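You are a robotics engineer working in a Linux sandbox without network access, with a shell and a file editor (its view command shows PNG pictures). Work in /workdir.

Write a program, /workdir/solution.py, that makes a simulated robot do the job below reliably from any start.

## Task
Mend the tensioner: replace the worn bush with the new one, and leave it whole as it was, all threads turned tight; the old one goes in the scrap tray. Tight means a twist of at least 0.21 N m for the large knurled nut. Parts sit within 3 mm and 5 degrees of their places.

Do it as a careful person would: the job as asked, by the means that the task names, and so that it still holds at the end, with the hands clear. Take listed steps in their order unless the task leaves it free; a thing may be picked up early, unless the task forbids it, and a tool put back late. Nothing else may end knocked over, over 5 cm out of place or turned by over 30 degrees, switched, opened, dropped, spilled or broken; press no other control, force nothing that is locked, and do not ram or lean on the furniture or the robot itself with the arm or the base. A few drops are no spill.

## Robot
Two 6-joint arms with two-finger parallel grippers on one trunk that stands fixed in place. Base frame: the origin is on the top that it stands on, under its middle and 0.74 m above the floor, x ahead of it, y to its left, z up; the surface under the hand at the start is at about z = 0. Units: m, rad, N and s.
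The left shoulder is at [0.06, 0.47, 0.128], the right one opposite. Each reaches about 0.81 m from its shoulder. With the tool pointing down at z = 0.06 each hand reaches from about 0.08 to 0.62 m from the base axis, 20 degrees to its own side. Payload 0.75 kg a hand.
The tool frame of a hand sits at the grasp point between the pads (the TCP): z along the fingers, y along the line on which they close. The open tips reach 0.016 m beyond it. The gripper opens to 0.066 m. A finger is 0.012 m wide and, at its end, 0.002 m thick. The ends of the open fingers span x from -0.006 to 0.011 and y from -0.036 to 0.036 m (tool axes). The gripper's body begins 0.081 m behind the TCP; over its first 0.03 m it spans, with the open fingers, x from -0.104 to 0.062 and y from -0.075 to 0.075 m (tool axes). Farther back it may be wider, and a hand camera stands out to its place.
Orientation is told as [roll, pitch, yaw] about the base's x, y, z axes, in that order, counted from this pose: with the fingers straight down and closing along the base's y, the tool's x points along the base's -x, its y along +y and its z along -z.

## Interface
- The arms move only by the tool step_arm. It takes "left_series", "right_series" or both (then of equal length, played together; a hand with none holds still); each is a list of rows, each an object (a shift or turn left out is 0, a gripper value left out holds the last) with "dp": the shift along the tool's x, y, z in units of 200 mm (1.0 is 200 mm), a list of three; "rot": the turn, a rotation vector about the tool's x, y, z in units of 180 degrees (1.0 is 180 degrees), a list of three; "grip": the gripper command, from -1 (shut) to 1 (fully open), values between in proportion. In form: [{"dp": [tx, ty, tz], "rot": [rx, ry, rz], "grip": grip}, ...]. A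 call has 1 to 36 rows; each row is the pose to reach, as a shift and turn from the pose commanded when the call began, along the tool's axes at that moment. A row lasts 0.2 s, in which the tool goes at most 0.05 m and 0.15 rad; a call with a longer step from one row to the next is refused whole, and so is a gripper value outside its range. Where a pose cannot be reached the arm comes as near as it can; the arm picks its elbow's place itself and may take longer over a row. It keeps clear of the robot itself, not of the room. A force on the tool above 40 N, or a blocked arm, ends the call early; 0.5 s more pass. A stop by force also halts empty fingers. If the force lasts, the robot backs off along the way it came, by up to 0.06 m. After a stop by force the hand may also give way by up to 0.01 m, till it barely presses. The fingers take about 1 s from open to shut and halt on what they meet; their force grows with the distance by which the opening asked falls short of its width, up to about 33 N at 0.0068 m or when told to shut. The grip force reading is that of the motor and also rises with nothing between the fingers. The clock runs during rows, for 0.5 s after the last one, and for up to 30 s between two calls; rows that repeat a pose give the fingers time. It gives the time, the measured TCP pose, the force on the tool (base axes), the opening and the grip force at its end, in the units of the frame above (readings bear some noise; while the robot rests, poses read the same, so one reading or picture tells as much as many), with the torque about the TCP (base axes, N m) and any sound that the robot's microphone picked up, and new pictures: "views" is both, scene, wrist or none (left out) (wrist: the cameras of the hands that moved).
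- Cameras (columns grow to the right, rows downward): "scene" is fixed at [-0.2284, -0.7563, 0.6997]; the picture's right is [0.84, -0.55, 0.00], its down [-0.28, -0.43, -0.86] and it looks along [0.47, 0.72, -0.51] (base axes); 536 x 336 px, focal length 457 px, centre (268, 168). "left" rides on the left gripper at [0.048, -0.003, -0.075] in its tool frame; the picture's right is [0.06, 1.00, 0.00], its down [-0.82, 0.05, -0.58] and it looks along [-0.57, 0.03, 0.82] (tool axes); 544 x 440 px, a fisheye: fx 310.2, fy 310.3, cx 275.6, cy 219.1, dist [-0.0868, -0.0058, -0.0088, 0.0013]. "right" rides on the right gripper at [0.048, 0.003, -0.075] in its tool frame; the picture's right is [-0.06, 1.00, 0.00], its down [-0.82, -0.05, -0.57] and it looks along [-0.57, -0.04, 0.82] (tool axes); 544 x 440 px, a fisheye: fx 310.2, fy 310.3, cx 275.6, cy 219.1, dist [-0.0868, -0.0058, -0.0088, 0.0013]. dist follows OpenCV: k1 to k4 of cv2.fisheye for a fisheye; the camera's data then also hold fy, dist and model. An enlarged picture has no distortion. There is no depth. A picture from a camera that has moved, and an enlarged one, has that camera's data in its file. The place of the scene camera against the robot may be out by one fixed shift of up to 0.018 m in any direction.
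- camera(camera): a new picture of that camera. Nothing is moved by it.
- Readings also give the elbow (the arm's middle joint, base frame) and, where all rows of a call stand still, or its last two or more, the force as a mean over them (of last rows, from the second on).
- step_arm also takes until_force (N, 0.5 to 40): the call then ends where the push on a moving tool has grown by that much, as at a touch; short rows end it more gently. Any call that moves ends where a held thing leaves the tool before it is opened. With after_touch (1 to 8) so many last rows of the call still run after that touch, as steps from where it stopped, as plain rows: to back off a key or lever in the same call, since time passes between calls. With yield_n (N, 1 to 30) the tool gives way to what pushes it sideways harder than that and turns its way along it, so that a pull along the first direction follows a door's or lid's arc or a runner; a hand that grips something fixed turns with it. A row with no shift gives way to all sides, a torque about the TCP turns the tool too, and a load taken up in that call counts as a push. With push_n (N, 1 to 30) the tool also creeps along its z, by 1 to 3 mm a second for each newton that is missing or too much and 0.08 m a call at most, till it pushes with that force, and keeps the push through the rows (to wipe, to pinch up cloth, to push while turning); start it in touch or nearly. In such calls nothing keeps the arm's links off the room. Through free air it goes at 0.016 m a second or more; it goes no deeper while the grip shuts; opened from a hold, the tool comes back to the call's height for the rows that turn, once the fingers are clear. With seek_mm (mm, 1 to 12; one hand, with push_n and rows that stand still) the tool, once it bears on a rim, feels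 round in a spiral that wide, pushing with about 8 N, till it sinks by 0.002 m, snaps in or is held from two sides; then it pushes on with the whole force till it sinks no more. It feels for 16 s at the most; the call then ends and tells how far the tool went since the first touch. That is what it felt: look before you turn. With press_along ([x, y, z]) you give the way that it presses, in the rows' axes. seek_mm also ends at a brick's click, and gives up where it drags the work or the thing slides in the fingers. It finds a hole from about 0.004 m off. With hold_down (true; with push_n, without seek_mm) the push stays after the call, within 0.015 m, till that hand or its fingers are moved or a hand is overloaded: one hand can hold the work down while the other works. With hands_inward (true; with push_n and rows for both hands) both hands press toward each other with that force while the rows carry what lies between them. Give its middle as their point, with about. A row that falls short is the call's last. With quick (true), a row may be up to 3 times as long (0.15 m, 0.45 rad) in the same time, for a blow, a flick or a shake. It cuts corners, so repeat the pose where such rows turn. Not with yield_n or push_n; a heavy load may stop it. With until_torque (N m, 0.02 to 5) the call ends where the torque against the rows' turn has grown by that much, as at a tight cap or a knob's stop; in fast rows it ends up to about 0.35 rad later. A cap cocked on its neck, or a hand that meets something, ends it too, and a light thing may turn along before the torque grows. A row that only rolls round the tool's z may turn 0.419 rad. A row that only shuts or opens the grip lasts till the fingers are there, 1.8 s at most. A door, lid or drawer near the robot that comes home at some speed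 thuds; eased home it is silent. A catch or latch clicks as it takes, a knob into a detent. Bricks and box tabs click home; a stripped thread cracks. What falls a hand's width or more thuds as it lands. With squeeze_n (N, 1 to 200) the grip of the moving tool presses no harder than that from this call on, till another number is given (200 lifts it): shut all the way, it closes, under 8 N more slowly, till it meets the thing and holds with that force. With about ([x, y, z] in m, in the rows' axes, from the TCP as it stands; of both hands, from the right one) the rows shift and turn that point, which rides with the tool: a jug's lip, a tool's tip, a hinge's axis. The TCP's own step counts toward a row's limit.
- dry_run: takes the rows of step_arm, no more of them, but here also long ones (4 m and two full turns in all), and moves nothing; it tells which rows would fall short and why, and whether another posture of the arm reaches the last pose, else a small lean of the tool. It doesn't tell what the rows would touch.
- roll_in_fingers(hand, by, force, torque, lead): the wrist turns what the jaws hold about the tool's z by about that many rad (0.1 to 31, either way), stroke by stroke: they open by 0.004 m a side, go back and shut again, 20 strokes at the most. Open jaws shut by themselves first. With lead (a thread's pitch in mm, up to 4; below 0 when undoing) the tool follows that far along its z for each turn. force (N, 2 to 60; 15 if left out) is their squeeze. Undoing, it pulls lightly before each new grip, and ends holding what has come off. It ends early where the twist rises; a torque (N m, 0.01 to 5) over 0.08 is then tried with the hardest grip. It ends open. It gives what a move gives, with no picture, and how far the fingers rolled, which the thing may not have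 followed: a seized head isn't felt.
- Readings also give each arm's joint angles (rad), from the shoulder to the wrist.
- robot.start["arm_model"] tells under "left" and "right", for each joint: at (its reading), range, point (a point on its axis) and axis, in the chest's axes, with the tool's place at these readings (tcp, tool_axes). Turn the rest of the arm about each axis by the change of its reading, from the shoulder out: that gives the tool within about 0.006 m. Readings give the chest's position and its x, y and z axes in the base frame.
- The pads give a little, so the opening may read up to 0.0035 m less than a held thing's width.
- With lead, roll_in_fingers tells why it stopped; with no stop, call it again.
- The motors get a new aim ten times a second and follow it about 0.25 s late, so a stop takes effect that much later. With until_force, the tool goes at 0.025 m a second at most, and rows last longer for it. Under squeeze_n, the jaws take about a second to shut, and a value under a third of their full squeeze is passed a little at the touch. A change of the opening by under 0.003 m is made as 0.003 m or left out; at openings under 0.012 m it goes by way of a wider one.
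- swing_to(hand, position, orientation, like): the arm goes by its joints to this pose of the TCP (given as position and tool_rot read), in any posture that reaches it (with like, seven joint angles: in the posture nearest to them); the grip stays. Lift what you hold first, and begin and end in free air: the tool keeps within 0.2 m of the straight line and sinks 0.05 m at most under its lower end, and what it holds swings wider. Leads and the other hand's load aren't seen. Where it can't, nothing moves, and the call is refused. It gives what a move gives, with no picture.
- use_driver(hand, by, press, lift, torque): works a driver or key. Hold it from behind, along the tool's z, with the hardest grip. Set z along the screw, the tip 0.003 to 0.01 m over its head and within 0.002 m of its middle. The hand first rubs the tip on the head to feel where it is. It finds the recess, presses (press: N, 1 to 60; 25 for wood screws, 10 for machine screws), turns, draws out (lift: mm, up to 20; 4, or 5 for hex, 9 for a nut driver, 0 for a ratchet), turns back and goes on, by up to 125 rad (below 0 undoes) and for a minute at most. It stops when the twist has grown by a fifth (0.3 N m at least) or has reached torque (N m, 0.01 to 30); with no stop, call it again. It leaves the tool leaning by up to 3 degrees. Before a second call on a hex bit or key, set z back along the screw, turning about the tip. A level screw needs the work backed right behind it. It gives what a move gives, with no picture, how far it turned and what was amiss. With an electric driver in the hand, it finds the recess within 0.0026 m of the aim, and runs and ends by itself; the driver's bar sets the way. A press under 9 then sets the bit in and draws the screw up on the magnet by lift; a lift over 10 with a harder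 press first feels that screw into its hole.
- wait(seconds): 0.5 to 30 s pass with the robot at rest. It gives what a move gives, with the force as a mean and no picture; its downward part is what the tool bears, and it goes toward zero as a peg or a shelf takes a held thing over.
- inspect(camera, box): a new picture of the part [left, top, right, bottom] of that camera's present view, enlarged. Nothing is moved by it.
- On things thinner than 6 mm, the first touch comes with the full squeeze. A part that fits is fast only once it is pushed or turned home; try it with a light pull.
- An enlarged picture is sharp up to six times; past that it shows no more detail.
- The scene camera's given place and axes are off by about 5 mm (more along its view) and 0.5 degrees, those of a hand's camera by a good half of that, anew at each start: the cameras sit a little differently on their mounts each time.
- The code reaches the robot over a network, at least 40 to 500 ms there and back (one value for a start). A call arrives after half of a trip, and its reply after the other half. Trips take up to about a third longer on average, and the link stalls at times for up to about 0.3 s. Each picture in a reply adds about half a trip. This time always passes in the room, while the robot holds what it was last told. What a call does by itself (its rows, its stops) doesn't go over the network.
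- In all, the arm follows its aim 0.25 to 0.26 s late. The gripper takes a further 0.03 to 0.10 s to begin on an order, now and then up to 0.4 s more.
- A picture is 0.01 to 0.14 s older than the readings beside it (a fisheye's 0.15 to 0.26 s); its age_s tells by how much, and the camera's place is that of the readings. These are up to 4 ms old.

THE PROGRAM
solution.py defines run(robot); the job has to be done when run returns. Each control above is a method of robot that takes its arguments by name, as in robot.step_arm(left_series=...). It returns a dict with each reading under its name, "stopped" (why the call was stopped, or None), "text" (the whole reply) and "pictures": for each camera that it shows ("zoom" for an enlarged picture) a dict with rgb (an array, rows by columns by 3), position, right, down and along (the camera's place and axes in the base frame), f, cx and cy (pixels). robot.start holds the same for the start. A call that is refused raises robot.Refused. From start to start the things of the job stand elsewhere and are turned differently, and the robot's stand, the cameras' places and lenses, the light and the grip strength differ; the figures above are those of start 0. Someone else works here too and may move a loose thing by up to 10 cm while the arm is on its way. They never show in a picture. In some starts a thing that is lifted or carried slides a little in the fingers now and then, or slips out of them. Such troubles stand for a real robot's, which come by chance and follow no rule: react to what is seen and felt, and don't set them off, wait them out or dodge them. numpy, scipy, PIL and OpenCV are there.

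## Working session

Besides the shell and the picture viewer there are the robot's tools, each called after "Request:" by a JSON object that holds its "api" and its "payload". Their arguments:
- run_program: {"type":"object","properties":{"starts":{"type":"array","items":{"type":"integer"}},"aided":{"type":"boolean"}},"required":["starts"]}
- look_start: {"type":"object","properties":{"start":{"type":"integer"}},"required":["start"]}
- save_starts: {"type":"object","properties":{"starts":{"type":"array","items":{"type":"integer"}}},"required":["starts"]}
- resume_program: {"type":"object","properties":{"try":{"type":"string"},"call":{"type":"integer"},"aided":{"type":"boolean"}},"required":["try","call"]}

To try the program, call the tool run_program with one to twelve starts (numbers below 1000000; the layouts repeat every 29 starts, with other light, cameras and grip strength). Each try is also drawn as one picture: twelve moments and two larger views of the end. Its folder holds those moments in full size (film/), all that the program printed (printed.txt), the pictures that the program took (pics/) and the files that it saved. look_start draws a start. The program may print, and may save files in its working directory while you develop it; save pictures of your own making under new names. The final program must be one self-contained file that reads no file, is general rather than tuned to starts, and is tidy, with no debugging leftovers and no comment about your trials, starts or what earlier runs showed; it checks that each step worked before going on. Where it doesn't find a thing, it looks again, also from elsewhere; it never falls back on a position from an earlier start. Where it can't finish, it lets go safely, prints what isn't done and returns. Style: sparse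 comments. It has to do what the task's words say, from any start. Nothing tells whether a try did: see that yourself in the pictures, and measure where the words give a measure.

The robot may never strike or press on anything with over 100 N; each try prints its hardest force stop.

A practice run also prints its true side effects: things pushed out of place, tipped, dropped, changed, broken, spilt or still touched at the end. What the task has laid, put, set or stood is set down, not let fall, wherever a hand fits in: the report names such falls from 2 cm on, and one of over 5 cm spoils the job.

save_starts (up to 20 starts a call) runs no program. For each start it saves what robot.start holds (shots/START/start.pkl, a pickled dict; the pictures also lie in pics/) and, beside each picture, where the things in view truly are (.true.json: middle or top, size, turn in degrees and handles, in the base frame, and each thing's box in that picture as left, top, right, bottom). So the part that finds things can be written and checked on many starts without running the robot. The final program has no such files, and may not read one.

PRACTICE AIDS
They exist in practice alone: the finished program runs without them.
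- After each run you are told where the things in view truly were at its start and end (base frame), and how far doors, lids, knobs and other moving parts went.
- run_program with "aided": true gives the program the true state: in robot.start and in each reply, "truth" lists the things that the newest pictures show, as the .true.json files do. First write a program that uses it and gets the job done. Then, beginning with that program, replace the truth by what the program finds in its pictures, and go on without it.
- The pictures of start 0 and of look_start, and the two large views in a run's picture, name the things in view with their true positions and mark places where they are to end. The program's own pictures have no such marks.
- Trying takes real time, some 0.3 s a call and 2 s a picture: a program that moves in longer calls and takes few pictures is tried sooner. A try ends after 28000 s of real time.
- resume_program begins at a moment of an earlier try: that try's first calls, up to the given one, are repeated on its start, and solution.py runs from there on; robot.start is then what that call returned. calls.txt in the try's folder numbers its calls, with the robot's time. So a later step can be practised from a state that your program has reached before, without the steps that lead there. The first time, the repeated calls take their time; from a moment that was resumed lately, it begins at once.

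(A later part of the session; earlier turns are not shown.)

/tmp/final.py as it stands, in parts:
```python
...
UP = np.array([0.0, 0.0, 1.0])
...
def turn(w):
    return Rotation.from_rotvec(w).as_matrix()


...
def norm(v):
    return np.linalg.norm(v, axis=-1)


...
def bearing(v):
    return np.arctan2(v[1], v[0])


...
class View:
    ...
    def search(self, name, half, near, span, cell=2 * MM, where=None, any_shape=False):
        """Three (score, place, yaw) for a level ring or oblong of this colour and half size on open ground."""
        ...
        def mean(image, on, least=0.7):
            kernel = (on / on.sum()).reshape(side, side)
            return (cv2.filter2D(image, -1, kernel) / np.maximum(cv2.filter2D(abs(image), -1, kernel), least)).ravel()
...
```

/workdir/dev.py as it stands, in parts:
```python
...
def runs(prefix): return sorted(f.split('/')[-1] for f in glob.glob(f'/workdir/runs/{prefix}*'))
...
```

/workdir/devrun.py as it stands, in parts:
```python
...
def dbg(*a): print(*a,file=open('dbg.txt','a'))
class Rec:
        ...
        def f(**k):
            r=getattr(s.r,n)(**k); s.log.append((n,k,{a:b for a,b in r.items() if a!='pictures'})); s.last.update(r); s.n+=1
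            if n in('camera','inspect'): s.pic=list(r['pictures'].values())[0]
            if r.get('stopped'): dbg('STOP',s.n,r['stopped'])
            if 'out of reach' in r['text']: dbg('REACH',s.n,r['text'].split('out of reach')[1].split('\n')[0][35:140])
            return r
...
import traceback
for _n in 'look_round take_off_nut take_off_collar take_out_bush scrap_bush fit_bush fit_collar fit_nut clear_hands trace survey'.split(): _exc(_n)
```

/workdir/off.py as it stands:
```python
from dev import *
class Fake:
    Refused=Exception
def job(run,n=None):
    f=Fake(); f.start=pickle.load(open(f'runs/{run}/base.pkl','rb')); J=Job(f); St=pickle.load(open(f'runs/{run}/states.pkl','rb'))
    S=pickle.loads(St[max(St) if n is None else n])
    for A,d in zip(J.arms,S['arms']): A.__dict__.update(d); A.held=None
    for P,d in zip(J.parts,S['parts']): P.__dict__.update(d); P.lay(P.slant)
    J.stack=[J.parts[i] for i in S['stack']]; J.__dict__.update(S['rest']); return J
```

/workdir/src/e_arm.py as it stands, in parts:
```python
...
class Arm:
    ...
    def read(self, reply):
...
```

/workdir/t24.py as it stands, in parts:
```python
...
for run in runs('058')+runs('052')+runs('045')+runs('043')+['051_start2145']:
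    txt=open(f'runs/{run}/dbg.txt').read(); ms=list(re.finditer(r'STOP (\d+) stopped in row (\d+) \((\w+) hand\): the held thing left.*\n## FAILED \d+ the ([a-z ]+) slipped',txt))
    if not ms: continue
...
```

```bash
cd /workdir && cat > t25.py <<'E'
from off import *
import re
rows=[]
for run in runs('052')+runs('058')+runs('045')+runs('043'):
    St=pickle.load(open(f'runs/{run}/states.pkl','rb')); txt=open(f'runs/{run}/dbg.txt').read()
    c={m[1]:int(m[2]) for m in re.finditer(r'===== (\w+) call (\d+)',txt)}
    if 'fit_bush' not in c: continue
    b=pickle.loads(St[c['scrap_bush']]); site=b['rest']['site']
    seg=txt[txt.index('===== scrap_bush'):txt.index('===== fit_bush')]
    m=re.search(r'close worn bush True r',seg)
    if not m or 'close worn bush True l' in seg[:m.start()]: continue
    s=re.findall(r'sight v\d+ worn bush (\w+) \[(.*?)\] (?:\[(.*?)\])?',seg[:m.start()]); f=lambda t:np.array(t.split(),float)
    d=(f(s[-1][1])+f(s[-1][2])-f(s[0][1])); R=turn(UP*bearing(site-[0.06,-0.47,0]))
    rows.append([*(d@R)[:2],*(b['arms'][1]['shift']*1e3@R),s[0][0]=='False'])
R=np.array(rows); ok=norm(R[:,:2])<25; print(len(R),ok.sum(),'along across | shift along across z | firstfail'); print(R[ok].mean(0)); print(R[ok].std(0)); print(R[R[:,5]>0]); print(np.corrcoef(R[ok].T)[:2])
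E
python3 t25.py
```

```text
46 44 along across | shift along across z | firstfail
[ 1.09 -0.32  0.52 -0.71  5.57  0.16]
[2.13 6.25 5.61 7.74 2.69 0.37]
[[  2.41  -9.89  -2.13  -9.98   2.85   1.  ]
 [  2.66   9.69  -2.39 -11.     2.84   1.  ]
 [ -3.46  11.32  -0.69   7.75   1.77   1.  ]
 [ -1.37   9.65   5.38   9.19   5.35   1.  ]
 [ -0.93  12.97   1.01  10.11   2.11   1.  ]
 [  3.98 -11.34  -1.42 -10.72   2.47   1.  ]
 [  1.85   6.69   9.56  -3.35   3.07   1.  ]]
[[ 1.   -0.09  0.05 -0.15  0.05 -0.07]
 [-0.09  1.    0.36  0.61 -0.31  0.31]]
```

```bash
cd /workdir && ls && wc -l src/*.py && cat src/f_bench.py
```

```text
L.sh
S.py
an1.py
an10.py
an11.py
an12.py
an2.py
an3.py
an4.py
an5.py
an6.py
an7.py
an8.py
an9.py
armlib.py
dev.py
devlib.py
devrun.py
e1.py
e2.py
e3.py
ed.py
exp.py
exp1.py
exp_drop.py
exp_fail.py
exp_full.py
exp_rec.py
explib.py
geo0.py
kin.py
mk.sh
mont.py
off.py
ov.py
pics
plot.py
poses.pkl
runs
shots
side.pkl
solution.py
src
src_ctx5
src_ctx6
src_ctx8
src_ctx9
src_old
start0
t1.py
t10.py
t11.py
t12.py
t13.py
t14.py
t15.py
t16.py
t17.py
t18.py
t19.py
t2.py
t20.py
t21.py
t22.py
t23.py
t24.py
t25.py
t3.py
t4.py
t5.py
t6.py
t7.py
t8.py
t9.py
tfit.py
tru.py
vis.py
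   77 src/a_base.py
   84 src/b_shapes.py
  245 src/c_view.py
   57 src/d_hand.py
  212 src/e_arm.py
  455 src/f_bench.py
  440 src/g_job.py
 1570 total
# ---------------------------------------------------------------- finding and carrying

CELL = 5 * MM
FLOOR = grid(0.45, CELL) + MIDDLE
MAST = np.array([(-0.3 * max(z - 0.06, 0), 0, z, np.interp(z, (0.04, 0.11, 0.14), (0.047, 0.036, 0.022)))
                 for z in np.arange(0.01, 0.45, 0.015)])
LOOKOUTS = [(0.2, 0.09, 0.0), (0.32, 0.05, 0.0), (0.12, 0.2, 0.7), (0.25, 0.26, 0.0), (0.15, 0.03, -0.6)]
TRAY = (0.065, 0.055)
UPRIGHT_REACH, TILTED_REACH = 0.54, 0.62
CLEAR, SEARCHES = 0.105, 14
ON_TABLE, IN_HAND = (0.01, 0.01, 0.004, 0.02, 0.02, 0.15), (0.003, 0.001, 0.0015, 0.01, 0.04, 0.01)


class Part:
    """place, yaw: its pose on the table. foot, axes: its pose in the hand. level: its height on the spindle.

    fell: it may rest in any way. askew: it rests in none that is known. shunned: headings of grips that failed.
    """

    def __init__(self, name, colour, pieces, seat, bite, offset=2 * MM):
        self.name, self.colour, self.pieces, self.bite, self.offset = name, colour, pieces, bite, offset
        self.radius, self.height = pieces[0][0] * MM, pieces[0][2] * MM
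        self.seat = self.level = seat
        self.lying = LYING if pieces is BUSH else np.pi / 2
        self.place = self.axes = self.foot = None
        self.yaw, self.tilt, self.fell, self.askew, self.shunned = 0.0, 0.0, False, False, []
        self.lay(0.0)

    def lay(self, slant):
        """Take the part to rest with its axis this far from upright."""
        self.slant, self.shape = slant, Shape(*self.pieces, slant=slant)
        self.width = 2 * self.shape.pieces[-1 if slant == HEADLONG else 0, 0]
        self.grip_height = {0.0: self.height - self.bite, HEADLONG: 0.85 * self.height - 7 * MM}.get(slant, 9 * MM)

    def middle(self):
        return self.place + turn(UP * self.yaw) @ self.shape.middle * [1, 1, 0]

    def postures(self):
        """The slants and yaws in which it may be found."""
        if not self.fell:
            return [(self.slant, self.yaw)]
        standing, turns = ([0.0, HEADLONG], range(-9, 9)) if self.pieces is BUSH else ([0.0], range(-4, 5))
        return [(slant, self.yaw) for slant in standing] + [(self.lying, self.yaw + k * np.pi / 9) for k in turns]

    def balls(self, R, p):
        return np.c_[self.shape.middles @ R.T + p, self.shape.sizes]

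    def bulk(self):
        """Balls that enclose the part in the hand, in the tool frame."""
        return self.balls(self.axes, self.foot) + [0, 0, 0, 0.012 if self.fell else 0.007 if self.slant else 0]

    def grasp(self, foot, R):
        """The TCP's place for gripping the part that stands at foot."""
        return foot + UP * (self.grip_height + 4 * MM) - R @ [self.offset, 0, 12 * MM]

    def carried(self, foot, R):
        """The hand's pose, near the axes R, that holds the part as it would rest at foot."""
        R = upright(R @ self.axes[:, 2]) @ R
        return foot - R @ self.foot, R


class Bench:
    """site and yaw are the tensioner's. Places are as the left arm reads them; the right one is matched to it."""

    def __init__(self, robot):
        self.left, self.right = self.arms = Arm(robot, 'left'), Arm(robot, 'right')
        self.nut = Part('nut', 'grey', NUT, 70 * MM, 12.5 * MM, 0.5 * MM)
        self.collar = Part('collar', 'grey', COLLAR, 60 * MM, 8 * MM)
        self.worn = Part('worn bush', 'brown', BUSH, 26 * MM, 7.5 * MM)
        self.new = Part('new bush', 'brass', BUSH, 26 * MM, 7 * MM)
        self.parts = [self.nut, self.collar, self.worn, self.new]
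        self.stack = [self.worn, self.collar, self.nut]
        self.site, self.yaw, self.tray = None, 0.0, None
        self.bare, self.clutter, self.searches = False, np.zeros((0, 4)), 0

    def other(self, arm):
        return self.right if arm is self.left else self.left

    def on_table(self, but=None):
        return [part for part in self.parts if part.place is not None and part is not but]

    def toward(self, arm, distance):
        return self.site + unit(arm.shoulder - self.site * [1, 1, 0]) * distance

    def rise(self, arm, z):
        if arm.p[2] < z - 0.01 and not arm.goto(np.r_[arm.p[:2], z]) and norm(arm.p[:2]) < 0.12:
            arm.goto(np.r_[arm.p[:2] + unit(arm.p[:2]) * 0.04, z])

    def rest(self, arm):
        home = arm.shoulder + flat(arm.sign * 0.6) * 0.27 + UP * 0.3
        if norm(arm.p - home) > 0.05:
            self.rise(arm, 0.13)
            arm.bend(home, tool(arm.sign * 0.6))

    def reach(self, arm, p, R, alone=True):
        """Go above everything on the table to this pose, with the other arm out of the way."""
        if alone:
            self.rest(self.other(arm))
        self.rise(arm, 0.145 if arm.held in (self.worn, self.new) else 0.125)
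        return arm.bend(p, R) or arm.goto(p, R) or norm(arm.p - p) < 0.018

    def travel(self, arm, p, R, alone=True):
        expect(self.reach(arm, p, R, alone), 'the %s arm did not get where it was sent' % arm.side)

    def note_bare(self, view):
        self.bare |= view.plan('table', FLOOR + UP * self.site[2]) > 0

    def note_clutter(self):
        """Take the large patches that are neither bare table nor known things to be tall obstacles."""
        depth = cv2.distanceTransform((~self.bare).astype('u1'), cv2.DIST_L2, 3).ravel() * CELL
        edge = (depth > 0.033) & (depth < 0.04) & (norm(FLOOR - self.site) < 0.4) & (norm(FLOOR * [1, 1, 0]) > 0.12)
        edge &= (norm(FLOOR - self.site) > 0.09) & (norm(FLOOR - self.tray[0]) > 0.09) & (FLOOR[:, 0] > 0)
        self.clutter = np.array([(*p[:2], z, 0.033) for p in FLOOR[edge][::2]
                                 for z in np.arange(0.02, 0.2, 0.04)]).reshape(-1, 4)

    def obstacles(self, but=None, spindle=True):
        G = grid(1, 0.125)
        square = G[abs(G).max(1) == 1]

        def rim(middle, yaw, half, z):
            return [[*(middle + p)[:2], self.site[2] + z, 0.008] for p in square * [*half, 0] @ turn(UP * yaw).T]
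        balls = [MAST, self.clutter, rim(*self.tray, TRAY, 0.022)]
        balls += [part.balls(turn(UP * part.yaw), part.place) for part in self.on_table(but)]
        if spindle:
            balls += [[*(self.site + UP * z), r] for z, r in ((0.037, 0.031), (0.06, 0.018), (0.076, 0.018))]
            balls += [rim(self.site, self.yaw, (0.029, 0.054), 0.005)]
        return np.vstack(balls)

    def room(self, part, foot, *stances):
        """The gap between what stands around and a hand that grips the part at foot, for each of these axes."""
        balls = self.obstacles(part, norm((foot - self.site)[:2]) > 0.02)
        return np.array([clearance(part.grasp(foot, R), R, 0.05, balls) for R in stances])

    def stance(self, arm, part, foot):
        """The hand's axes for gripping the part at foot, turned so as to keep clear."""
        facing = arm.facing(foot)
        if part.slant != part.lying:
            swings = np.linspace(-0.6, 0.6, 7) if part.tilt > 0.05 else np.linspace(-2.6, 2.6, 27)
        else:
            swings = np.array([s for s in wrap(part.yaw - facing + np.array([0, np.pi])) if abs(s) < 2.7])
        stances = [tool(facing + swing, part.tilt) for swing in swings]
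        shunned = (abs(wrap(facing + swings[:, None] - part.shunned)) < 0.5).sum(1)
        merit = np.minimum(self.room(part, foot, *stances), 0.025) - 0.002 * abs(swings) - 0.01 * shunned
        return stances[merit.argmax()]

    def tilt_for(self, arm, *places):
        return float(np.clip((max(map(arm.distance, places)) - UPRIGHT_REACH) / 0.2, 0, 0.5))

    def sight_tensioner(self, arm, view=None, least=0.33, guess=None):
        """Measure the tensioner anew, and with it how the hand leans. Tells whether it was seen."""
        view = view or arm.look()
        site, yaw = guess or (self.site, self.yaw)
        R, p, score = fit_tensioner(view, tensioner(self.stack), turn(UP * yaw), site)
        if score < least or norm(p - site) > 0.05:
            return False
        fix, before = upright(R[:, 2]), arm.p
        site, self.yaw = arm.p + fix @ (p - arm.p), bearing(fix @ R[:, 0])
        if arm is self.left or self.site is None:
            self.site = site
        arm.correct(fix @ arm.lean, arm.shift + self.site - site)
        view.p, view.R = arm.p + fix @ (view.p - before), fix @ view.R
        return True

    def find_tensioner(self, arm, view):
        if self.site is not None and self.sight_tensioner(arm, view, 0.42):
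            return True
        found = view.search('green', np.array(PLATE[:2]) * MM, MIDDLE + UP * 0.012, 0.4, 4 * MM)
        return any(self.sight_tensioner(arm, view, 0.42, (place * [1, 1, 0], yaw))
                   for score, place, yaw in found if score > 0.45)

    def lookouts(self):
        """Pictures of the whole table from one place after another, each with the arm that took it."""
        for x, y, swing in LOOKOUTS:
            for arm in self.arms:
                spot = np.array([x, y if arm is self.left else -y - 0.12, 0.3])
                if self.reach(arm, spot, tool(arm.sign * (np.pi / 2 - swing))):
                    yield arm, arm.look()

    def survey(self):
        """Find the tensioner with both hands, the tray, the new bush and the bare parts of the table."""
        seen, tray, bush = set(), False, self.new.place is not None or self.new in self.stack
        for arm, view in self.lookouts():
            if self.find_tensioner(arm, view):
                seen.add(arm)
            if self.site is None:
                continue
            floor = MIDDLE + UP * self.site[2]
            self.note_bare(view)
            tray |= self.sight_tray(view, floor, 0.42, 0.8 if tray else 0.6)
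            bush = bush or self.seek(arm, self.new, self.hints(view, self.new, floor, 0.42))
            if len(seen) == 2 and tray and bush:
                return
        expect(self.site is not None, 'the tensioner was not found')
        expect(self.tray, 'the scrap tray was not found')
        expect(bush, 'the new bush was not found')

    def sight_tray(self, view, near, span, least):
        score, place, yaw = view.search('red', TRAY, near + UP * 0.022, span, 4 * MM)[0]
        if score > least:
            self.tray = place - UP * 0.022, yaw
        return score > least

    def sight(self, arm, part, guess, doubtful=False):
        """Take a close look at this place on the table; tells whether the part rests there."""
        view, fits = arm.look(guess + UP * part.height * 0.7, 0.038), []
        for slant, yaw in part.postures():
            shape, R = Shape(*part.pieces, slant=slant), turn(UP * yaw)
            R, p, score = fit_part(view, shape, R, guess - R @ shape.middle * [1, 1, 0], ON_TABLE)
            least = 0.53 if doubtful and slant == np.pi / 2 else 0.35
            if score > least and (not doubtful or view.bears_out(shape, R, p, part.colour)):
                fits.append((score, slant, bearing(R[:, 0]), p))
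        if fits:
            _, slant, part.yaw, part.place = max(fits, key=lambda f: f[0])
            part.lay(slant)
            part.askew = False
        return bool(fits)

    def hints(self, view, part, near, span):
        """Scores and places of what has the part's colour and size in this picture, round near."""
        taken = [(np.zeros(3), 0.055), (self.site, 0.035)] + [(arm.shoulder, 0.12) for arm in self.arms]
        taken += [(other.middle(), 0.035 if other.fell and other.colour == part.colour else 0.02)
                  for other in self.on_table(part)]

        def open_to(G):
            reached = np.minimum(self.left.distance(G), self.right.distance(G)) < TILTED_REACH + 0.02
            on_table = (G[:, 0] > -0.09) & (spacing(G, FLOOR[self.bare.ravel()], 0.07) < 0.06)
            on_table &= spacing(G, self.clutter, 0.03) > 0.028
            shown = ~Shape(*SPINDLE, *PULLEY).hides(G - self.site, view.p - self.site)
            return np.all([reached, on_table, shown] + [norm((G - p)[:, :2]) > r for p, r in taken], 0)
        height = 0.012 if part.fell else part.height - 3 * MM
        found = view.search(part.colour, (part.radius,), near + UP * height, span, where=open_to, any_shape=part.fell)
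        return [(score, top - UP * height) for score, top, _ in found if score > (0.4 if part.fell else 0.1)]

    def seek(self, arm, part, hints):
        return any(self.sight(arm, part, place, doubtful=True) for _, place in hints)

    def locate(self, arm, part):
        """Measure the part at its last place or near it, from where the hand is."""
        return (self.sight(arm, part, part.middle())
                or self.seek(arm, part, self.hints(arm.look(), part, part.place, 0.14)))

    def circle(self, near):
        """Pictures of this place from all sides, each with the arm that took it."""
        arm = min(self.arms, key=lambda a: a.distance(near))
        arm.grip(OPEN)
        for swing in (0, 1.3, -1.3, 2.5, -2.5):
            heading = arm.facing(near) + swing
            spot, R = near - flat(heading) * 0.08 + UP * 0.22, tool(heading)
            spot = arm.shoulder + flat(arm.facing(spot)) * np.clip(arm.distance(spot), 0.22, 0.5) + UP * spot[2]
            if clearance(spot, R, OPEN, self.obstacles()) > 0.03 and self.reach(arm, spot, R):
                yield arm, arm.look()

    def find(self, part):
        """Look for a lost part round its last place, and then all over the table."""
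        self.searches += 1
        expect(self.searches <= SEARCHES, 'the %s cannot be got back' % part.name)
        near, part.fell, seen = np.r_[part.place[:2], self.site[2]], True, []
        for views, middle, span in ((self.circle(near), near, 0.25), (self.lookouts(), MIDDLE + UP * near[2], 0.42)):
            for arm, view in views:
                self.sight_tray(view, self.tray[0], 0.13, 0.8)
                hints = self.hints(view, part, middle, span)
                if self.seek(arm, part, hints):
                    return
                seen += hints
            weights = [sum(score - 0.55 for score, other in seen if norm(other - place) < 0.015) for _, place in seen]
            if seen and max(weights) > (0.5 if middle is near else 0.3):
                part.place, part.askew = seen[np.argmax(weights)][1], True
                return part.lay(0.0)
        raise Failed('the %s was not found' % part.name)

    def sight_held(self, arm):
        """Measure how the held part sits in the fingers."""
        part = arm.held
        R, p = arm.R @ part.axes, arm.p + arm.R @ part.foot
        pinch = arm.p + arm.R @ [part.offset, 0, 12 * MM]
        view = arm.look(p + R[:, 2] * part.height * 0.7, 0.033, past_load=False)
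        fits = []
        for pivot in np.radians([0, 7, -7, 14, -14, 22, -22]):
            S = turn(arm.R[:, 1] * pivot)
            fits.append(fit_part(view, part.shape, S @ R, pinch + S @ (p - pinch), IN_HAND))
            if fits[0][2] > 0.5:
                break
        R, p, score = max(fits, key=lambda f: f[2])
        if score > 0.3:
            part.axes, part.foot = arm.R.T @ R, arm.R.T @ (p - arm.p)

    def take(self, arm, part, foot):
        heading = bearing(arm.R[:, 1]) - np.pi / 2
        heading += np.pi * (part.slant == part.lying and np.cos(heading - part.yaw) < 0)
        arm.held, part.place, part.shunned = part, None, []
        part.axes, part.foot = arm.R.T @ turn(UP * heading), arm.R.T @ (foot - arm.p) * [1, 0, 1]

    def close_on(self, arm, part, foot):
        """Shut the fingers; tells whether they hold the part."""
        arm.grip(0)
        if -2.4 * MM < arm.width - part.width < 0.6 * MM:
            part.fell = False
            self.take(arm, part, foot)
        return arm.held is part

    def let_go(self, arm):
        arm.held = None
        arm.relax()
        arm.grip(0.048)

    def pick(self, arm, part, tilt=0.0, R=None):
        """Take the part from the table; tells whether the hand has it. If not, its place is found anew."""
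        part.place, part.tilt = np.r_[part.place[:2], self.site[2]], tilt
        planned, slant, yaw = part.place, part.slant, part.yaw
        R = self.stance(arm, part, planned) if R is None else R
        if (slant or part.fell) and self.room(part, planned, R) < 2 * MM:
            return self.dislodge(arm, part)
        arm.grip(0.054)
        there = self.reach(arm, part.grasp(planned, R) + UP * (0.125 - part.grip_height), R)
        for gap in (0.05, 0.017, 0):
            if not there:
                break
            if not self.locate(arm, part):
                return self.find(part)
            swing = wrap(part.yaw - yaw) * (slant == part.lying)
            if norm((part.place - planned)[:2]) > 0.03 or part.slant != slant or abs(swing) > 0.4:
                return False
            R, yaw = turn(UP * swing) @ R, part.yaw
            there = arm.goto(part.grasp(part.place, R) + UP * gap, R, tries=1 if gap > 0.02 else 2, step=0.02)
        if there and self.close_on(arm, part, part.place):
            arm.goto(arm.p + UP * 0.02, step=0.01)
            self.sight_held(arm)
            return True
        part.shunned.append(bearing(R[:, 1]) - np.pi / 2)
        part.askew, part.fell = part.fell and len(part.shunned) > 1, True
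        arm.grip(0.054)
        return False

    def dislodge(self, arm, part):
        """Grip a part that leans on something or lies close by it, however it comes, and take it to a free place."""
        part.place, part.fell = np.r_[part.middle()[:2], self.site[2]], True
        part.tilt = 0.5 if norm(part.place) < 0.085 else self.tilt_for(arm, part.place)
        part.lay(0.0)
        R = self.stance(arm, part, part.place)
        part.shunned.append(bearing(R[:, 1]) - np.pi / 2)
        arm.grip(0.056)
        for go, height in ((partial(self.reach, arm), 0.125), (arm.goto, 0.085)):
            if not go(part.place + UP * height, R):
                return False
            hints = self.hints(arm.look(), part, part.place, 0.03)
            if not hints:
                return self.find(part)
            part.place = hints[0][1]
        arm.goto(part.place + UP * 0.06 - R @ [3 * MM, 0, 0], R, tries=2)
        arm.drive(part.place[2] + (0.024 if part.pieces is BUSH else 0.019), 2, 4 * MM)
        foot = arm.R.T @ (part.place - arm.p)
        arm.grip(0)
        if not (0.007 < arm.width < 0.048 and arm.drive(arm.p[2] + 0.03, 8) and arm.width > 0.007):
            arm.grip(0.056)
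            return self.find(part)
        part.width = arm.width
        self.take(arm, part, arm.p + arm.R @ foot)
        self.park(arm, self.toward(arm, 0.2), [(arm, UPRIGHT_REACH + 0.2 * part.tilt)], 0.15)

    def free_spots(self, near, reaches, apart):
        """Bare places that these arms reach and that leave room for a hand, the closest to near first."""
        room = cv2.distanceTransform(self.bare.astype('u1'), cv2.DIST_L2, 3).ravel() * CELL
        taken = [(np.zeros(3), 0.125), (self.site, apart), (self.tray[0], 0.1)]
        taken += [(part.place, 0.07) for part in self.on_table()] + [(arm.shoulder, 0.22) for arm in self.arms]
        gaps = [room - 0.04, FLOOR[:, 0] + 0.02, (spacing(FLOOR, self.clutter, 0.16) - 0.12) / 2]
        gaps += [norm((FLOOR - p)[:, :2]) - r for p, r in taken]
        gaps += [reach - arm.distance(FLOOR) for arm, reach in reaches]
        gap = np.min(gaps, 0)
        expect(gap.max() > -0.01, 'no free place on the table')
        order = np.argsort(norm(FLOOR - near) - 20 * np.minimum(gap, 0) - 2 * np.minimum(gap, 0.015))
        return FLOOR[order[gap[order] > -0.01]] + UP * self.site[2]

    def set_down(self, arm, spot, R, standoff=0.016):
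        """Lower the held part till it stands on what lies at spot, and leave it there."""
        part = arm.held
        p, R = part.carried(spot + UP * standoff, R)
        expect(arm.goto(p, R, step=0.02) or norm(arm.p - p) < 0.012, 'no way down for the ' + part.name)
        expect(not arm.drive(arm.p[2] - 2.5 * standoff, 2, 4 * MM), 'nothing to stand the %s on' % part.name)
        part.place, part.yaw = arm.p + arm.R @ part.foot, bearing(arm.R @ part.axes[:, 0])
        self.let_go(arm)
        arm.goto(arm.p + UP * 0.045, step=0.02)

    def park(self, arm, near, reaches, apart=0.1, to_tip=False):
        """Stand the held part on a free place of the table."""
        part = arm.held
        for _ in range(4):
            spots = self.free_spots(near, reaches, apart)
            spot = max(spots[::13], key=lambda p: self.tipping(arm, part, p)[0]) if to_tip else spots[0]
            part.yaw = self.tipping(arm, part, spot)[1]
            R = self.stance(arm, part, spot)
            self.travel(arm, *part.carried(spot + UP * CLEAR, R))
            taken = arm.look().plan('table', FLOOR + UP * spot[2]) < 0
            taken &= (norm(FLOOR - spot) < 0.035).reshape(taken.shape)
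            if taken.sum() < 8:
                if not part.fell:
                    self.sight_held(arm)
                self.set_down(arm, spot, R, 0.03 if part.fell else 0.016)
                return self.locate(arm, part) or self.find(part)
            self.bare &= ~taken
        raise Failed('no free place for the ' + part.name)

    def tipping(self, arm, part, spot):
        """The room that the hand has for tipping the part at spot, and the yaw across the arm that gives it."""
        yaws = arm.facing(spot) + np.pi / 2 + np.array([0, -0.4, 0.4])
        stances = [tool(yaw + way, side * part.lying / 2) for yaw in yaws for way in (0, np.pi) for side in (-1, 1)]
        room = np.minimum(self.room(part, spot, *stances).reshape(3, 4).min(1), 0.025)
        return room.max(), yaws[room.argmax()]

    def stand_up(self, arm, part):
        """Tip a fallen part a quarter turn toward standing, after taking it to where there is room for that."""
        room, yaw = self.tipping(arm, part, part.place)
        aligned = part.slant == HEADLONG or abs(np.sin(part.yaw - yaw)) < 0.25
        if part.shunned or room < 0.015 or not aligned or not 0.2 < arm.distance(part.place) < 0.46:
            if not self.pick(arm, part):
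                return
            self.park(arm, arm.shoulder + unit(MIDDLE - arm.shoulder) * 0.3, [(arm, 0.44)], to_tip=True)
        if part.slant == HEADLONG:
            part.yaw = self.tipping(arm, part, part.place)[1]
        if part.slant and self.pick(arm, part, R=tool(part.yaw, -part.lying / 2)):
            spot, old = np.r_[(arm.p + arm.R @ part.foot)[:2], self.site[2]], part.shape
            part.lay(part.slant - part.lying)
            part.width = arm.width
            part.foot = part.foot + part.axes @ (old.shift - old.R @ part.shape.R.T @ part.shape.shift)
            part.axes = part.axes @ old.R @ part.shape.R.T
            arm.goto(arm.p + UP * 0.035)
            arm.goto(*part.carried(spot + UP * 0.045, arm.R))
            self.sight_held(arm)
            self.set_down(arm, spot, arm.R, 0.03)
            part.lay(part.lying if part.slant else 0.0)
            part.fell = True

    def fetch(self, part, arm, to=None):
        """Get the part into this hand, by way of the table where it stands too far. to: where it is to go, if far."""
        for _ in range(16):
            distance, nearest = arm.distance(part.place), min(self.arms, key=lambda a: a.distance(part.place))
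            if part.askew or part.slant and nearest.distance(part.place) > UPRIGHT_REACH:
                self.dislodge(nearest, part)
            elif part.slant and (to is None or max(distance, arm.distance(to)) > UPRIGHT_REACH):
                self.stand_up(nearest, part)
            elif distance < (UPRIGHT_REACH + 0.008 if to is None else TILTED_REACH):
                if self.pick(arm, part, 0.0 if to is None else self.tilt_for(arm, part.place, to)):
                    return
            else:
                carrier = arm if distance < TILTED_REACH else self.other(arm)
                if self.pick(carrier, part, max(self.tilt_for(carrier, part.place), 0.2 * (carrier is self.right))):
                    self.hand_over(carrier, arm)
        raise Failed('could not pick up the ' + part.name)

    def hand_over(self, carrier, arm):
        """Stand the held part where this arm can take it."""
        reaches = [(carrier, UPRIGHT_REACH + 0.2 * carrier.held.tilt),
                   (arm, UPRIGHT_REACH - 0.02 if arm is self.left else TILTED_REACH - 0.03)]
        self.park(carrier, self.toward(arm, 0.13), reaches, 0.08)
```

```bash
cd /workdir && cat src/g_job.py
```

```text
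# ---------------------------------------------------------------- the job

PITCH, STUD_TOP, THREAD_TOP, JOURNAL_TOP, PULLEY_TOP = np.array([1.5, 87, 78, 60, 50]) * MM
TIGHT, FRICTION, FIRM = 0.21, 0.09, 0.37
TIP = np.array([3.3, 0, 16]) * MM
HOLD_TILT = np.radians(72)
HOLD_WAY = [(0.1, 0.055), (0.06, 0.035), (0.03, 0.03), (0.018, 0), (0, 0)]


class Job(Bench):
    """The left hand does the work on the spindle; the right one holds the pulley and serves the tray."""

    holder = stray = None

    def look_round(self):
        for arm in self.arms:
            facing = arm.facing(arm.p)
            arm.goto(arm.shoulder + flat(facing) * 0.33 + UP * 0.32, tool(facing))
        self.survey()
        for arm in self.arms:
            self.rest(arm)
            self.note_bare(arm.look())
        self.note_clutter()

    def approach(self, R, heights):
        """Come down over the spindle through these heights of the TCP, measuring at each."""
        arm = self.left
        if self.holder:
            self.travel(arm, self.toward(arm, 0.12) + UP * heights[0], R, alone=False)
        self.travel(arm, self.site + UP * heights[0], R, alone=not self.holder)
        arm.grip(0.046)
        seen = self.sight_tensioner(arm)
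        for z in heights[1:]:
            expect(seen and arm.goto(self.site + UP * z, R), 'lost the way to the tensioner')
            seen = self.sight_tensioner(arm)

    def grip_on_spindle(self, part, R):
        arm = self.left
        for dz in (0, 1.5 * MM, -1.5 * MM):
            foot = self.site + UP * part.level
            p = part.grasp(foot, R) + UP * dz
            if arm.goto(p, R, tries=3, step=0.015) and abs(arm.p - p).max() < 3 * MM and self.close_on(arm, part, foot):
                return
            arm.grip(0.046)
            arm.goto(self.site + UP * 0.11, R, step=0.015)
            self.sight_tensioner(arm)
        self.stray = part
        raise Failed('no grip on the ' + part.name)

    def foot_height(self):
        arm = self.left
        return (arm.p + arm.R @ arm.held.foot - self.site)[2]

    def slide_to(self, height, most, step=4 * MM):
        """Slide the held part along the spindle till its foot is at this height."""
        return self.left.drive(self.left.p[2] + height - self.foot_height(), most, step)

    def lift_off(self):
        arm, part = self.left, self.left.held
        expect(self.slide_to(STUD_TOP + 7 * MM, 14, 6 * MM), 'the %s sticks on the spindle' % part.name)
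        self.stack.remove(part)
        arm.relax()
        arm.goto(arm.p + UP * 0.012)
        self.sight_held(arm)

    def put_aside(self):
        arm = self.left
        self.park(arm, self.toward(arm, 0.13), [(arm, UPRIGHT_REACH)])

    def sweep(self):
        """The lowest and highest heading between which the left hand can turn on the nut, clear of the mast."""
        headings = self.left.facing(self.site) + np.linspace(-2.7, 2.7, 55)
        gaps = np.array([clearance(self.site + UP * 0.088, tool(h), 0.046, MAST) for h in headings])
        free = gaps >= min(0.007, np.convolve(gaps, np.ones(9), 'valid').max() / 9 - 0.002)
        runs = np.split(headings, np.flatnonzero(np.diff(free)) + 1)[0 if free[0] else 1::2]
        return max(runs, key=len)[[0, -1]]

    def take_off_nut(self):
        arm, nut, (low, high) = self.left, self.nut, self.sweep()
        if nut not in self.stack:
            return
        self.approach(tool(low), (0.15, 0.112))
        for _ in range(int(14 * 2 * np.pi / (high - low))):
            self.grip_on_spindle(nut, tool(low))
            arm.roll(low - high)
            nut.level = min(nut.level + PITCH * (high - low) / (2 * np.pi), THREAD_TOP)
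            if nut.level > THREAD_TOP - 1.2 * MM and self.slide_to(self.foot_height() + 9 * MM, 6):
                self.lift_off()
                return self.put_aside()
            self.let_go(arm)
            arm.roll(high - low)
        raise Failed('the nut does not come off')

    def take_off_collar(self):
        arm, collar = self.left, self.collar
        if collar in self.stack:
            R = self.stance(arm, collar, self.site + UP * collar.seat)
            self.approach(R, (0.14, 0.1))
            self.grip_on_spindle(collar, R)
            self.lift_off()
            self.put_aside()

    def holding(self, lane, back=0.0, up=0.0):
        """The right hand's pose on the pulley's rim, or so far back and up along a lane (heading, bend)."""
        heading = lane[0] + lane[1] * back / 0.1
        R = tool(heading, HOLD_TILT)
        return self.site + UP * (0.0425 + up) + flat(heading) * (0.003 - back) - R @ TIP, R

    def lane(self, but=None):
        """The lane by which the right hand can best come to the pulley, and the gap that it then keeps."""
        balls, facing = self.obstacles(but, spindle=False), self.right.facing(self.site)

        def gap(lane):
            return min(clearance(*self.holding(lane, *at), OPEN, balls) for at in HOLD_WAY)
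        gaps = {(swing, bend): gap((facing + swing, bend))
                for swing in np.linspace(-1.1, 1.1, 45) for bend in (0, -0.45 * swing)}
        swing, bend = max(gaps, key=lambda lane: min(gaps[lane], 0.02) - 0.01 * norm(lane))
        return (facing + swing, bend), gaps[swing, bend]

    def hold_pulley(self):
        arm = self.right
        facing = arm.facing(self.site)
        for _ in range(3):
            self.travel(arm, self.site - flat(facing) * 0.16 + UP * 0.22, tool(facing))
            arm.grip(OPEN)
            view = arm.look()
            self.sight_tensioner(arm, view, 0.42)
            self.sight_tray(view, self.tray[0], 0.13, 0.6)
            self.seek(arm, self.new, self.hints(view, self.new, self.new.place, 0.13))
            lane, gap = self.lane()
            blocker = max(self.on_table(), key=lambda part: self.lane(part)[1])
            if gap > 0.015 or self.lane(blocker)[1] < gap + 0.004:
                break
            self.fetch(blocker, self.left)
            self.put_aside()
        expect(gap > -0.012, 'no room beside the pulley')
        self.travel(arm, *self.holding((facing, 0), 0.1, 0.11))
        self.holder = lane, arm.lean, arm.shift
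        arm.goto(*self.holding(lane, 0.1, 0.09))
        misses = 0
        for back, up in HOLD_WAY:
            expect(misses < 2 and arm.goto(*self.holding(lane, back, up), tries=2, step=0.02 if up else 0.01),
                   'lost the way to the pulley')
            if up:
                misses = 0 if self.sight_tensioner(arm, least=0.3) else misses + 1
        arm.grip(0)
        expect(arm.width > 0.053, 'no grip on the pulley')
        arm.press(-15 * UP)

    def leave_pulley(self):
        if not self.holder:
            return
        self.travel(self.left, self.toward(self.left, 0.12) + UP * 0.15, self.left.R, alone=False)
        arm, (lane, lean, shift), self.holder = self.right, self.holder, None
        arm.relax()
        arm.grip(OPEN)
        for back, up in HOLD_WAY[-2::-1]:
            arm.goto(*self.holding(lane, back, up + 0.004), step=0.015)
        arm.goto(*self.holding((arm.facing(self.site), 0), 0.1, 0.13))
        arm.correct(lean, shift)
        self.rest(arm)

    def beside(self):
        """The left hand's axes over the spindle while the right hand holds the pulley."""
        hand = [(-0.082, 0, -0.125), (-0.06, 0, -0.125), (0, -0.05, -0.09), (0, 0, -0.09), (0, 0.05, -0.09)]
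        balls = np.vstack([MAST, np.c_[self.right.p + hand @ self.right.R.T, np.full(len(hand), 0.03)]])
        headings = self.left.facing(self.site) + np.linspace(-2.6, 2.6, 53)
        return tool(max(headings, key=lambda h: min(clearance(self.site + UP * z, tool(h + twist), 0.046, balls)
                                                    for z in (0.067, 0.11) for twist in (-0.25, 0.25))))

    def work_out(self, height, force=6.0):
        """Work the tight bush up to this height, twisting it to and fro."""
        arm, part = self.left, self.left.held
        line, R = arm.p, arm.R
        for i in range(45):
            part.level = self.foot_height()
            if part.level > height - MM:
                arm.stroke(line, R, 0.0)
                return True
            arm.stroke(line, R, 2 * MM, force, 0.25 * (-1) ** i)
            gain = self.foot_height() - part.level
            force = np.clip(force + (2 if gain < 1.5 * MM else -4 if gain > 5 * MM else 0), 0, 22)
        return False

    def take_out_bush(self):
        arm, worn = self.left, self.worn
        if worn not in self.stack:
            return
        self.hold_pulley()
        R = self.beside()
        self.approach(R, (0.15, 0.11, 0.059 + worn.level))
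        self.grip_on_spindle(worn, R)
        expect(self.work_out(PULLEY_TOP + 4 * MM), 'the worn bush does not come out')
        self.right.grip(0)
        expect(self.right.width > 0.053, 'the pulley came up with the bush')
        self.lift_off()
        self.leave_pulley()
        self.hand_over(arm, self.right)

    def scrap_bush(self):
        arm, part = self.right, self.worn
        for _ in range(3):
            middle, yaw = self.tray
            if (abs((part.place - middle) @ turn(UP * yaw))[:2] < np.array(TRAY) - 0.012).all():
                return self.rest(arm)
            self.fetch(part, arm, middle)
            for _ in range(2):
                spot = np.r_[self.tray[0][:2], self.site[2] + 4 * MM]
                R = tool(arm.facing(spot), part.tilt)
                self.travel(arm, *part.carried(spot + UP * CLEAR, R))
                expect(self.sight_tray(arm.look(), spot, 0.14, 0.45), 'lost sight of the tray')
            self.sight_held(arm)
            self.set_down(arm, np.r_[self.tray[0][:2], spot[2]], R)
            self.rise(arm, 0.145)
            self.sight_tray(arm.look(), spot, 0.14, 0.45)
            self.locate(arm, part) or self.find(part)
        raise Failed('the worn bush does not stay in the tray')

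    def put_on(self, part, entry, rest, R):
        """Fetch the part, lower it over the spindle's edge at the height entry, and leave it at the height rest."""
        arm = self.left
        if part not in self.stack:
            self.fetch(part, arm)
        elif part.level > entry - 4.5 * MM:
            self.approach(R, (0.15, 0.125))
            self.grip_on_spindle(part, R)
            self.lift_off()
        else:
            return
        self.travel(arm, *part.carried(self.site + UP * (CLEAR + 0.005), R))
        self.sight_held(arm)
        expect(self.sight_tensioner(arm), 'lost sight of the tensioner')
        arm.goto(*part.carried(self.site + UP * (STUD_TOP + 7 * MM), R), tries=2)
        if entry < STUD_TOP:
            self.sight_tensioner(arm)
            arm.goto(*part.carried(self.site + UP * (entry + 7 * MM), R), tries=2, step=0.01)
        for dx, dy in ((0, 0), (0, 0), (1.2, 0), (-1.2, 0), (0, 1.2), (0, -1.2), (2.4, 0), (-2.4, 0)):
            self.sight_held(arm)
            self.sight_tensioner(arm)
            foot = self.site + UP * (entry + 3 * MM) + R @ [dx * MM, dy * MM, 0]
            expect(arm.goto(*part.carried(foot, R), tries=4, step=0.01), 'no way down for the ' + part.name)
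            if self.slide_to(entry - 7 * MM, 4, 3 * MM) or self.foot_height() < entry - 4.5 * MM:
                break
            self.slide_to(entry + 4 * MM, 8)
            expect(part.axes[2, 2] < -np.cos(0.12), 'the %s has turned in the fingers' % part.name)
        else:
            raise Failed('the %s does not go on' % part.name)
        part.level = rest - 5 * MM * self.slide_to(rest - 5 * MM, 6)
        self.stack.append(part)
        self.let_go(arm)

    def over_spindle(self):
        return self.stance(self.left, self.new, self.site + UP * self.new.seat)

    def tips(self):
        return (self.left.p + self.left.R @ TIP - self.site)[2]

    def feel(self, width, height, R):
        """Set the finger tips, this far apart, on what lies at this height or lower; the height they get to."""
        arm = self.left
        arm.goto(self.site + UP * (max(height, self.tips()) + 5 * MM) - R @ TIP, R, step=0.01)
        arm.grip(width)
        arm.goto(self.site + UP * (height + 5 * MM) - R @ TIP, R, tries=3, step=0.01)
        arm.drive(arm.p[2] - 0.085, 2, 3 * MM)
        return self.tips()

    def gauge(self, part, R):
        """Measure the top part's level by touch, against the pulley's face."""
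        top = self.feel(2 * part.radius - 6 * MM, part.level + part.height, R)
        part.level = top - self.feel(0.044, PULLEY_TOP, R) + PULLEY_TOP - part.height
        self.left.goto(self.site + UP * 0.125, R, step=0.015)

    def seated(self, part, R, leeway):
        """Tells whether the top part is on its seat; a doubtful measure is taken again."""
        for _ in range(2):
            self.gauge(part, R)
            if -3 * MM < part.level - part.seat < leeway:
                part.level = part.seat
                return True
            missing, part.level = part.level < part.seat - 4.5 * MM, max(part.level, part.seat)
            self.sight_tensioner(self.left)
        if missing:
            self.stray = part
        expect(not missing, 'the %s is not on the spindle' % part.name)
        return False

    def fit_bush(self):
        arm, new, R = self.left, self.new, self.over_spindle()
        self.put_on(new, JOURNAL_TOP, PULLEY_TOP - 2 * MM, R)
        for most in (18, 22, 24):
            self.approach(R, (0.125,))
            self.feel(0.022, new.level + new.height, R)
            line, force = arm.p, 6
            for i in range(40):
                before = self.tips()
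                if arm.stroke(line, R, -2 * MM, -force, 0.15 * (-1) ** i):
                    break
                force += 2 * (before - self.tips() < 0.5 * MM)
                if force > most or norm((arm.p - line)[:2]) > 6 * MM:
                    break
            arm.relax()
            new.level = self.tips() - new.height
            if self.seated(new, R, 1.5 * MM):
                return
        raise Failed('the new bush does not go home')

    def fit_collar(self):
        collar, R = self.collar, self.over_spindle()
        self.put_on(collar, STUD_TOP, collar.seat, R)
        expect(self.seated(collar, R, 2.5 * MM), 'the collar does not sit on the bush')

    def tighten(self):
        """Turn the snug nut on in small steps; returns the twist that it bore."""
        twists = [0.0, 0.0]
        while len(twists) < 16 and sorted(twists)[-2] < FIRM:
            self.left.roll(0.04, 0.02)
            twists.append(self.left.torque[2])
        return sorted(twists)[-2]

    def screw_down(self):
        """Run the nut down fast, bring it up snug slowly, and tighten it with fresh grips."""
        arm, nut, (low, high) = self.left, self.nut, self.sweep()
        snug, turns, tight = False, 0.0, 0
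        while turns < 12:
            self.grip_on_spindle(nut, tool(high))
            arm.stroke(arm.p, tool(high), -MM)
            free, before = (nut.level - nut.seat - 0.3 * MM) / PITCH * 2 * np.pi, arm.q[5]
            if snug:
                twist = self.tighten()
                snug, tight = twist > TIGHT, tight + (twist > TIGHT + FRICTION)
                if twist >= FIRM or tight == 3:
                    return self.let_go(arm)
            else:
                angle, step = (free, 0.4) if free > 0.5 else (3.4, 0.1)
                snug = arm.roll(min(angle, high - low), step, until_torque=0.15)
            angle = abs(arm.q[5] - before)
            self.let_go(arm)
            arm.roll(-angle)
            turns += max(angle, 0.5) / (2 * np.pi)
            nut.level = max(nut.level - PITCH * angle / (2 * np.pi), nut.seat)
        raise Failed('the nut does not come tight')

    def fit_nut(self):
        arm, nut, R = self.left, self.nut, tool(self.sweep()[1])
        self.put_on(nut, STUD_TOP, THREAD_TOP, R)
        self.approach(R, (0.125, 0.112))
        if nut.level < THREAD_TOP - 4 * MM:
            # a nut that sits this low and lifts freely has missed the thread: turn it over
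            self.grip_on_spindle(nut, R)
            if self.slide_to(self.foot_height() + 9 * MM, 6):
                self.lift_off()
                self.put_aside()
                nut.lay(nut.slant or HEADLONG)
                raise Failed('the nut misses the thread')
            self.let_go(arm)
        self.screw_down()
        if not self.seated(nut, R, 2.8 * MM):
            self.take_off_nut()
            raise Failed('the nut jams before it is down')

    def on_spindle(self, part):
        """Feel twice whether the part rests on the spindle."""
        below = max([other.level + other.height for other in self.stack], default=PULLEY_TOP)
        R, part.level = self.over_spindle(), STUD_TOP
        for _ in range(2):
            self.approach(R, (0.15, 0.125))
            self.gauge(part, R)
            if part.level + part.height < below + 4.5 * MM:
                return False
        return True

    def trace(self, part):
        """Find out where a part went that left the fingers: onto the spindle or onto the table."""
        self.stack = [other for other in self.stack if other is not part]
        last, part.place = self.site if part.place is None else part.place, None
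        if norm((last - self.site)[:2]) < 0.09 and self.on_spindle(part):
            return self.stack.append(part)
        part.place = last
        self.find(part)

    def clear_hands(self):
        """After a mishap, set down what is held and take the hands off the work."""
        arm = self.right if self.right.held else self.left
        part = arm.held
        if part:
            foot = arm.p + arm.R @ part.foot - self.site
            if arm.slipped() or norm(foot[:2]) < 0.012 and foot[2] < STUD_TOP - 3 * MM:
                self.stray, part.place, part.level = part, self.site + foot * [1, 1, 0], foot[2]
                self.let_go(arm)
        self.leave_pulley()
        if arm.held:
            self.park(arm, arm.p, [(arm, UPRIGHT_REACH)])

    def see_through(self, step):
        """Do this step, starting it afresh after each mishap. Returns the last mishap if it cannot be done."""
        mishap = None
        for _ in range(8):
            try:
                self.clear_hands()
                if self.stray:
                    self.trace(self.stray)
                    self.stray = None
                elif mishap:
                    self.survey()
                step()
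                return None
            except Exception as failure:
                mishap = failure
            if self.left.knocks + self.right.knocks > 4 or self.searches > SEARCHES:
                break
        return mishap

    def withdraw(self):
        with suppress(Exception):
            self.clear_hands()
        for arm in self.arms:
            with suppress(Exception):
                if arm.held:
                    arm.drive(0.0, 2, 6 * MM)
                    self.let_go(arm)
                self.rest(arm)


def run(robot):
    job = Job(robot)
    steps = [job.look_round, job.take_off_nut, job.take_off_collar, job.take_out_bush, job.scrap_bush,
             job.fit_bush, job.fit_collar, job.fit_nut]
    undone = []
    while steps:
        step = steps.pop(0)
        mishap = job.see_through(step)
        if mishap:
            print('Could not %s: %s.' % (step.__name__.replace('_', ' '), mishap))
            undone.append(step)
            if step != job.scrap_bush:
                break
            job.stray = None
    job.withdraw()
    undone = [step.__name__.replace('_', ' ') for step in undone + steps]
    print('Not done: %s.' % ', '.join(undone) if undone else 'The bush is replaced and the nut is tight.')
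```

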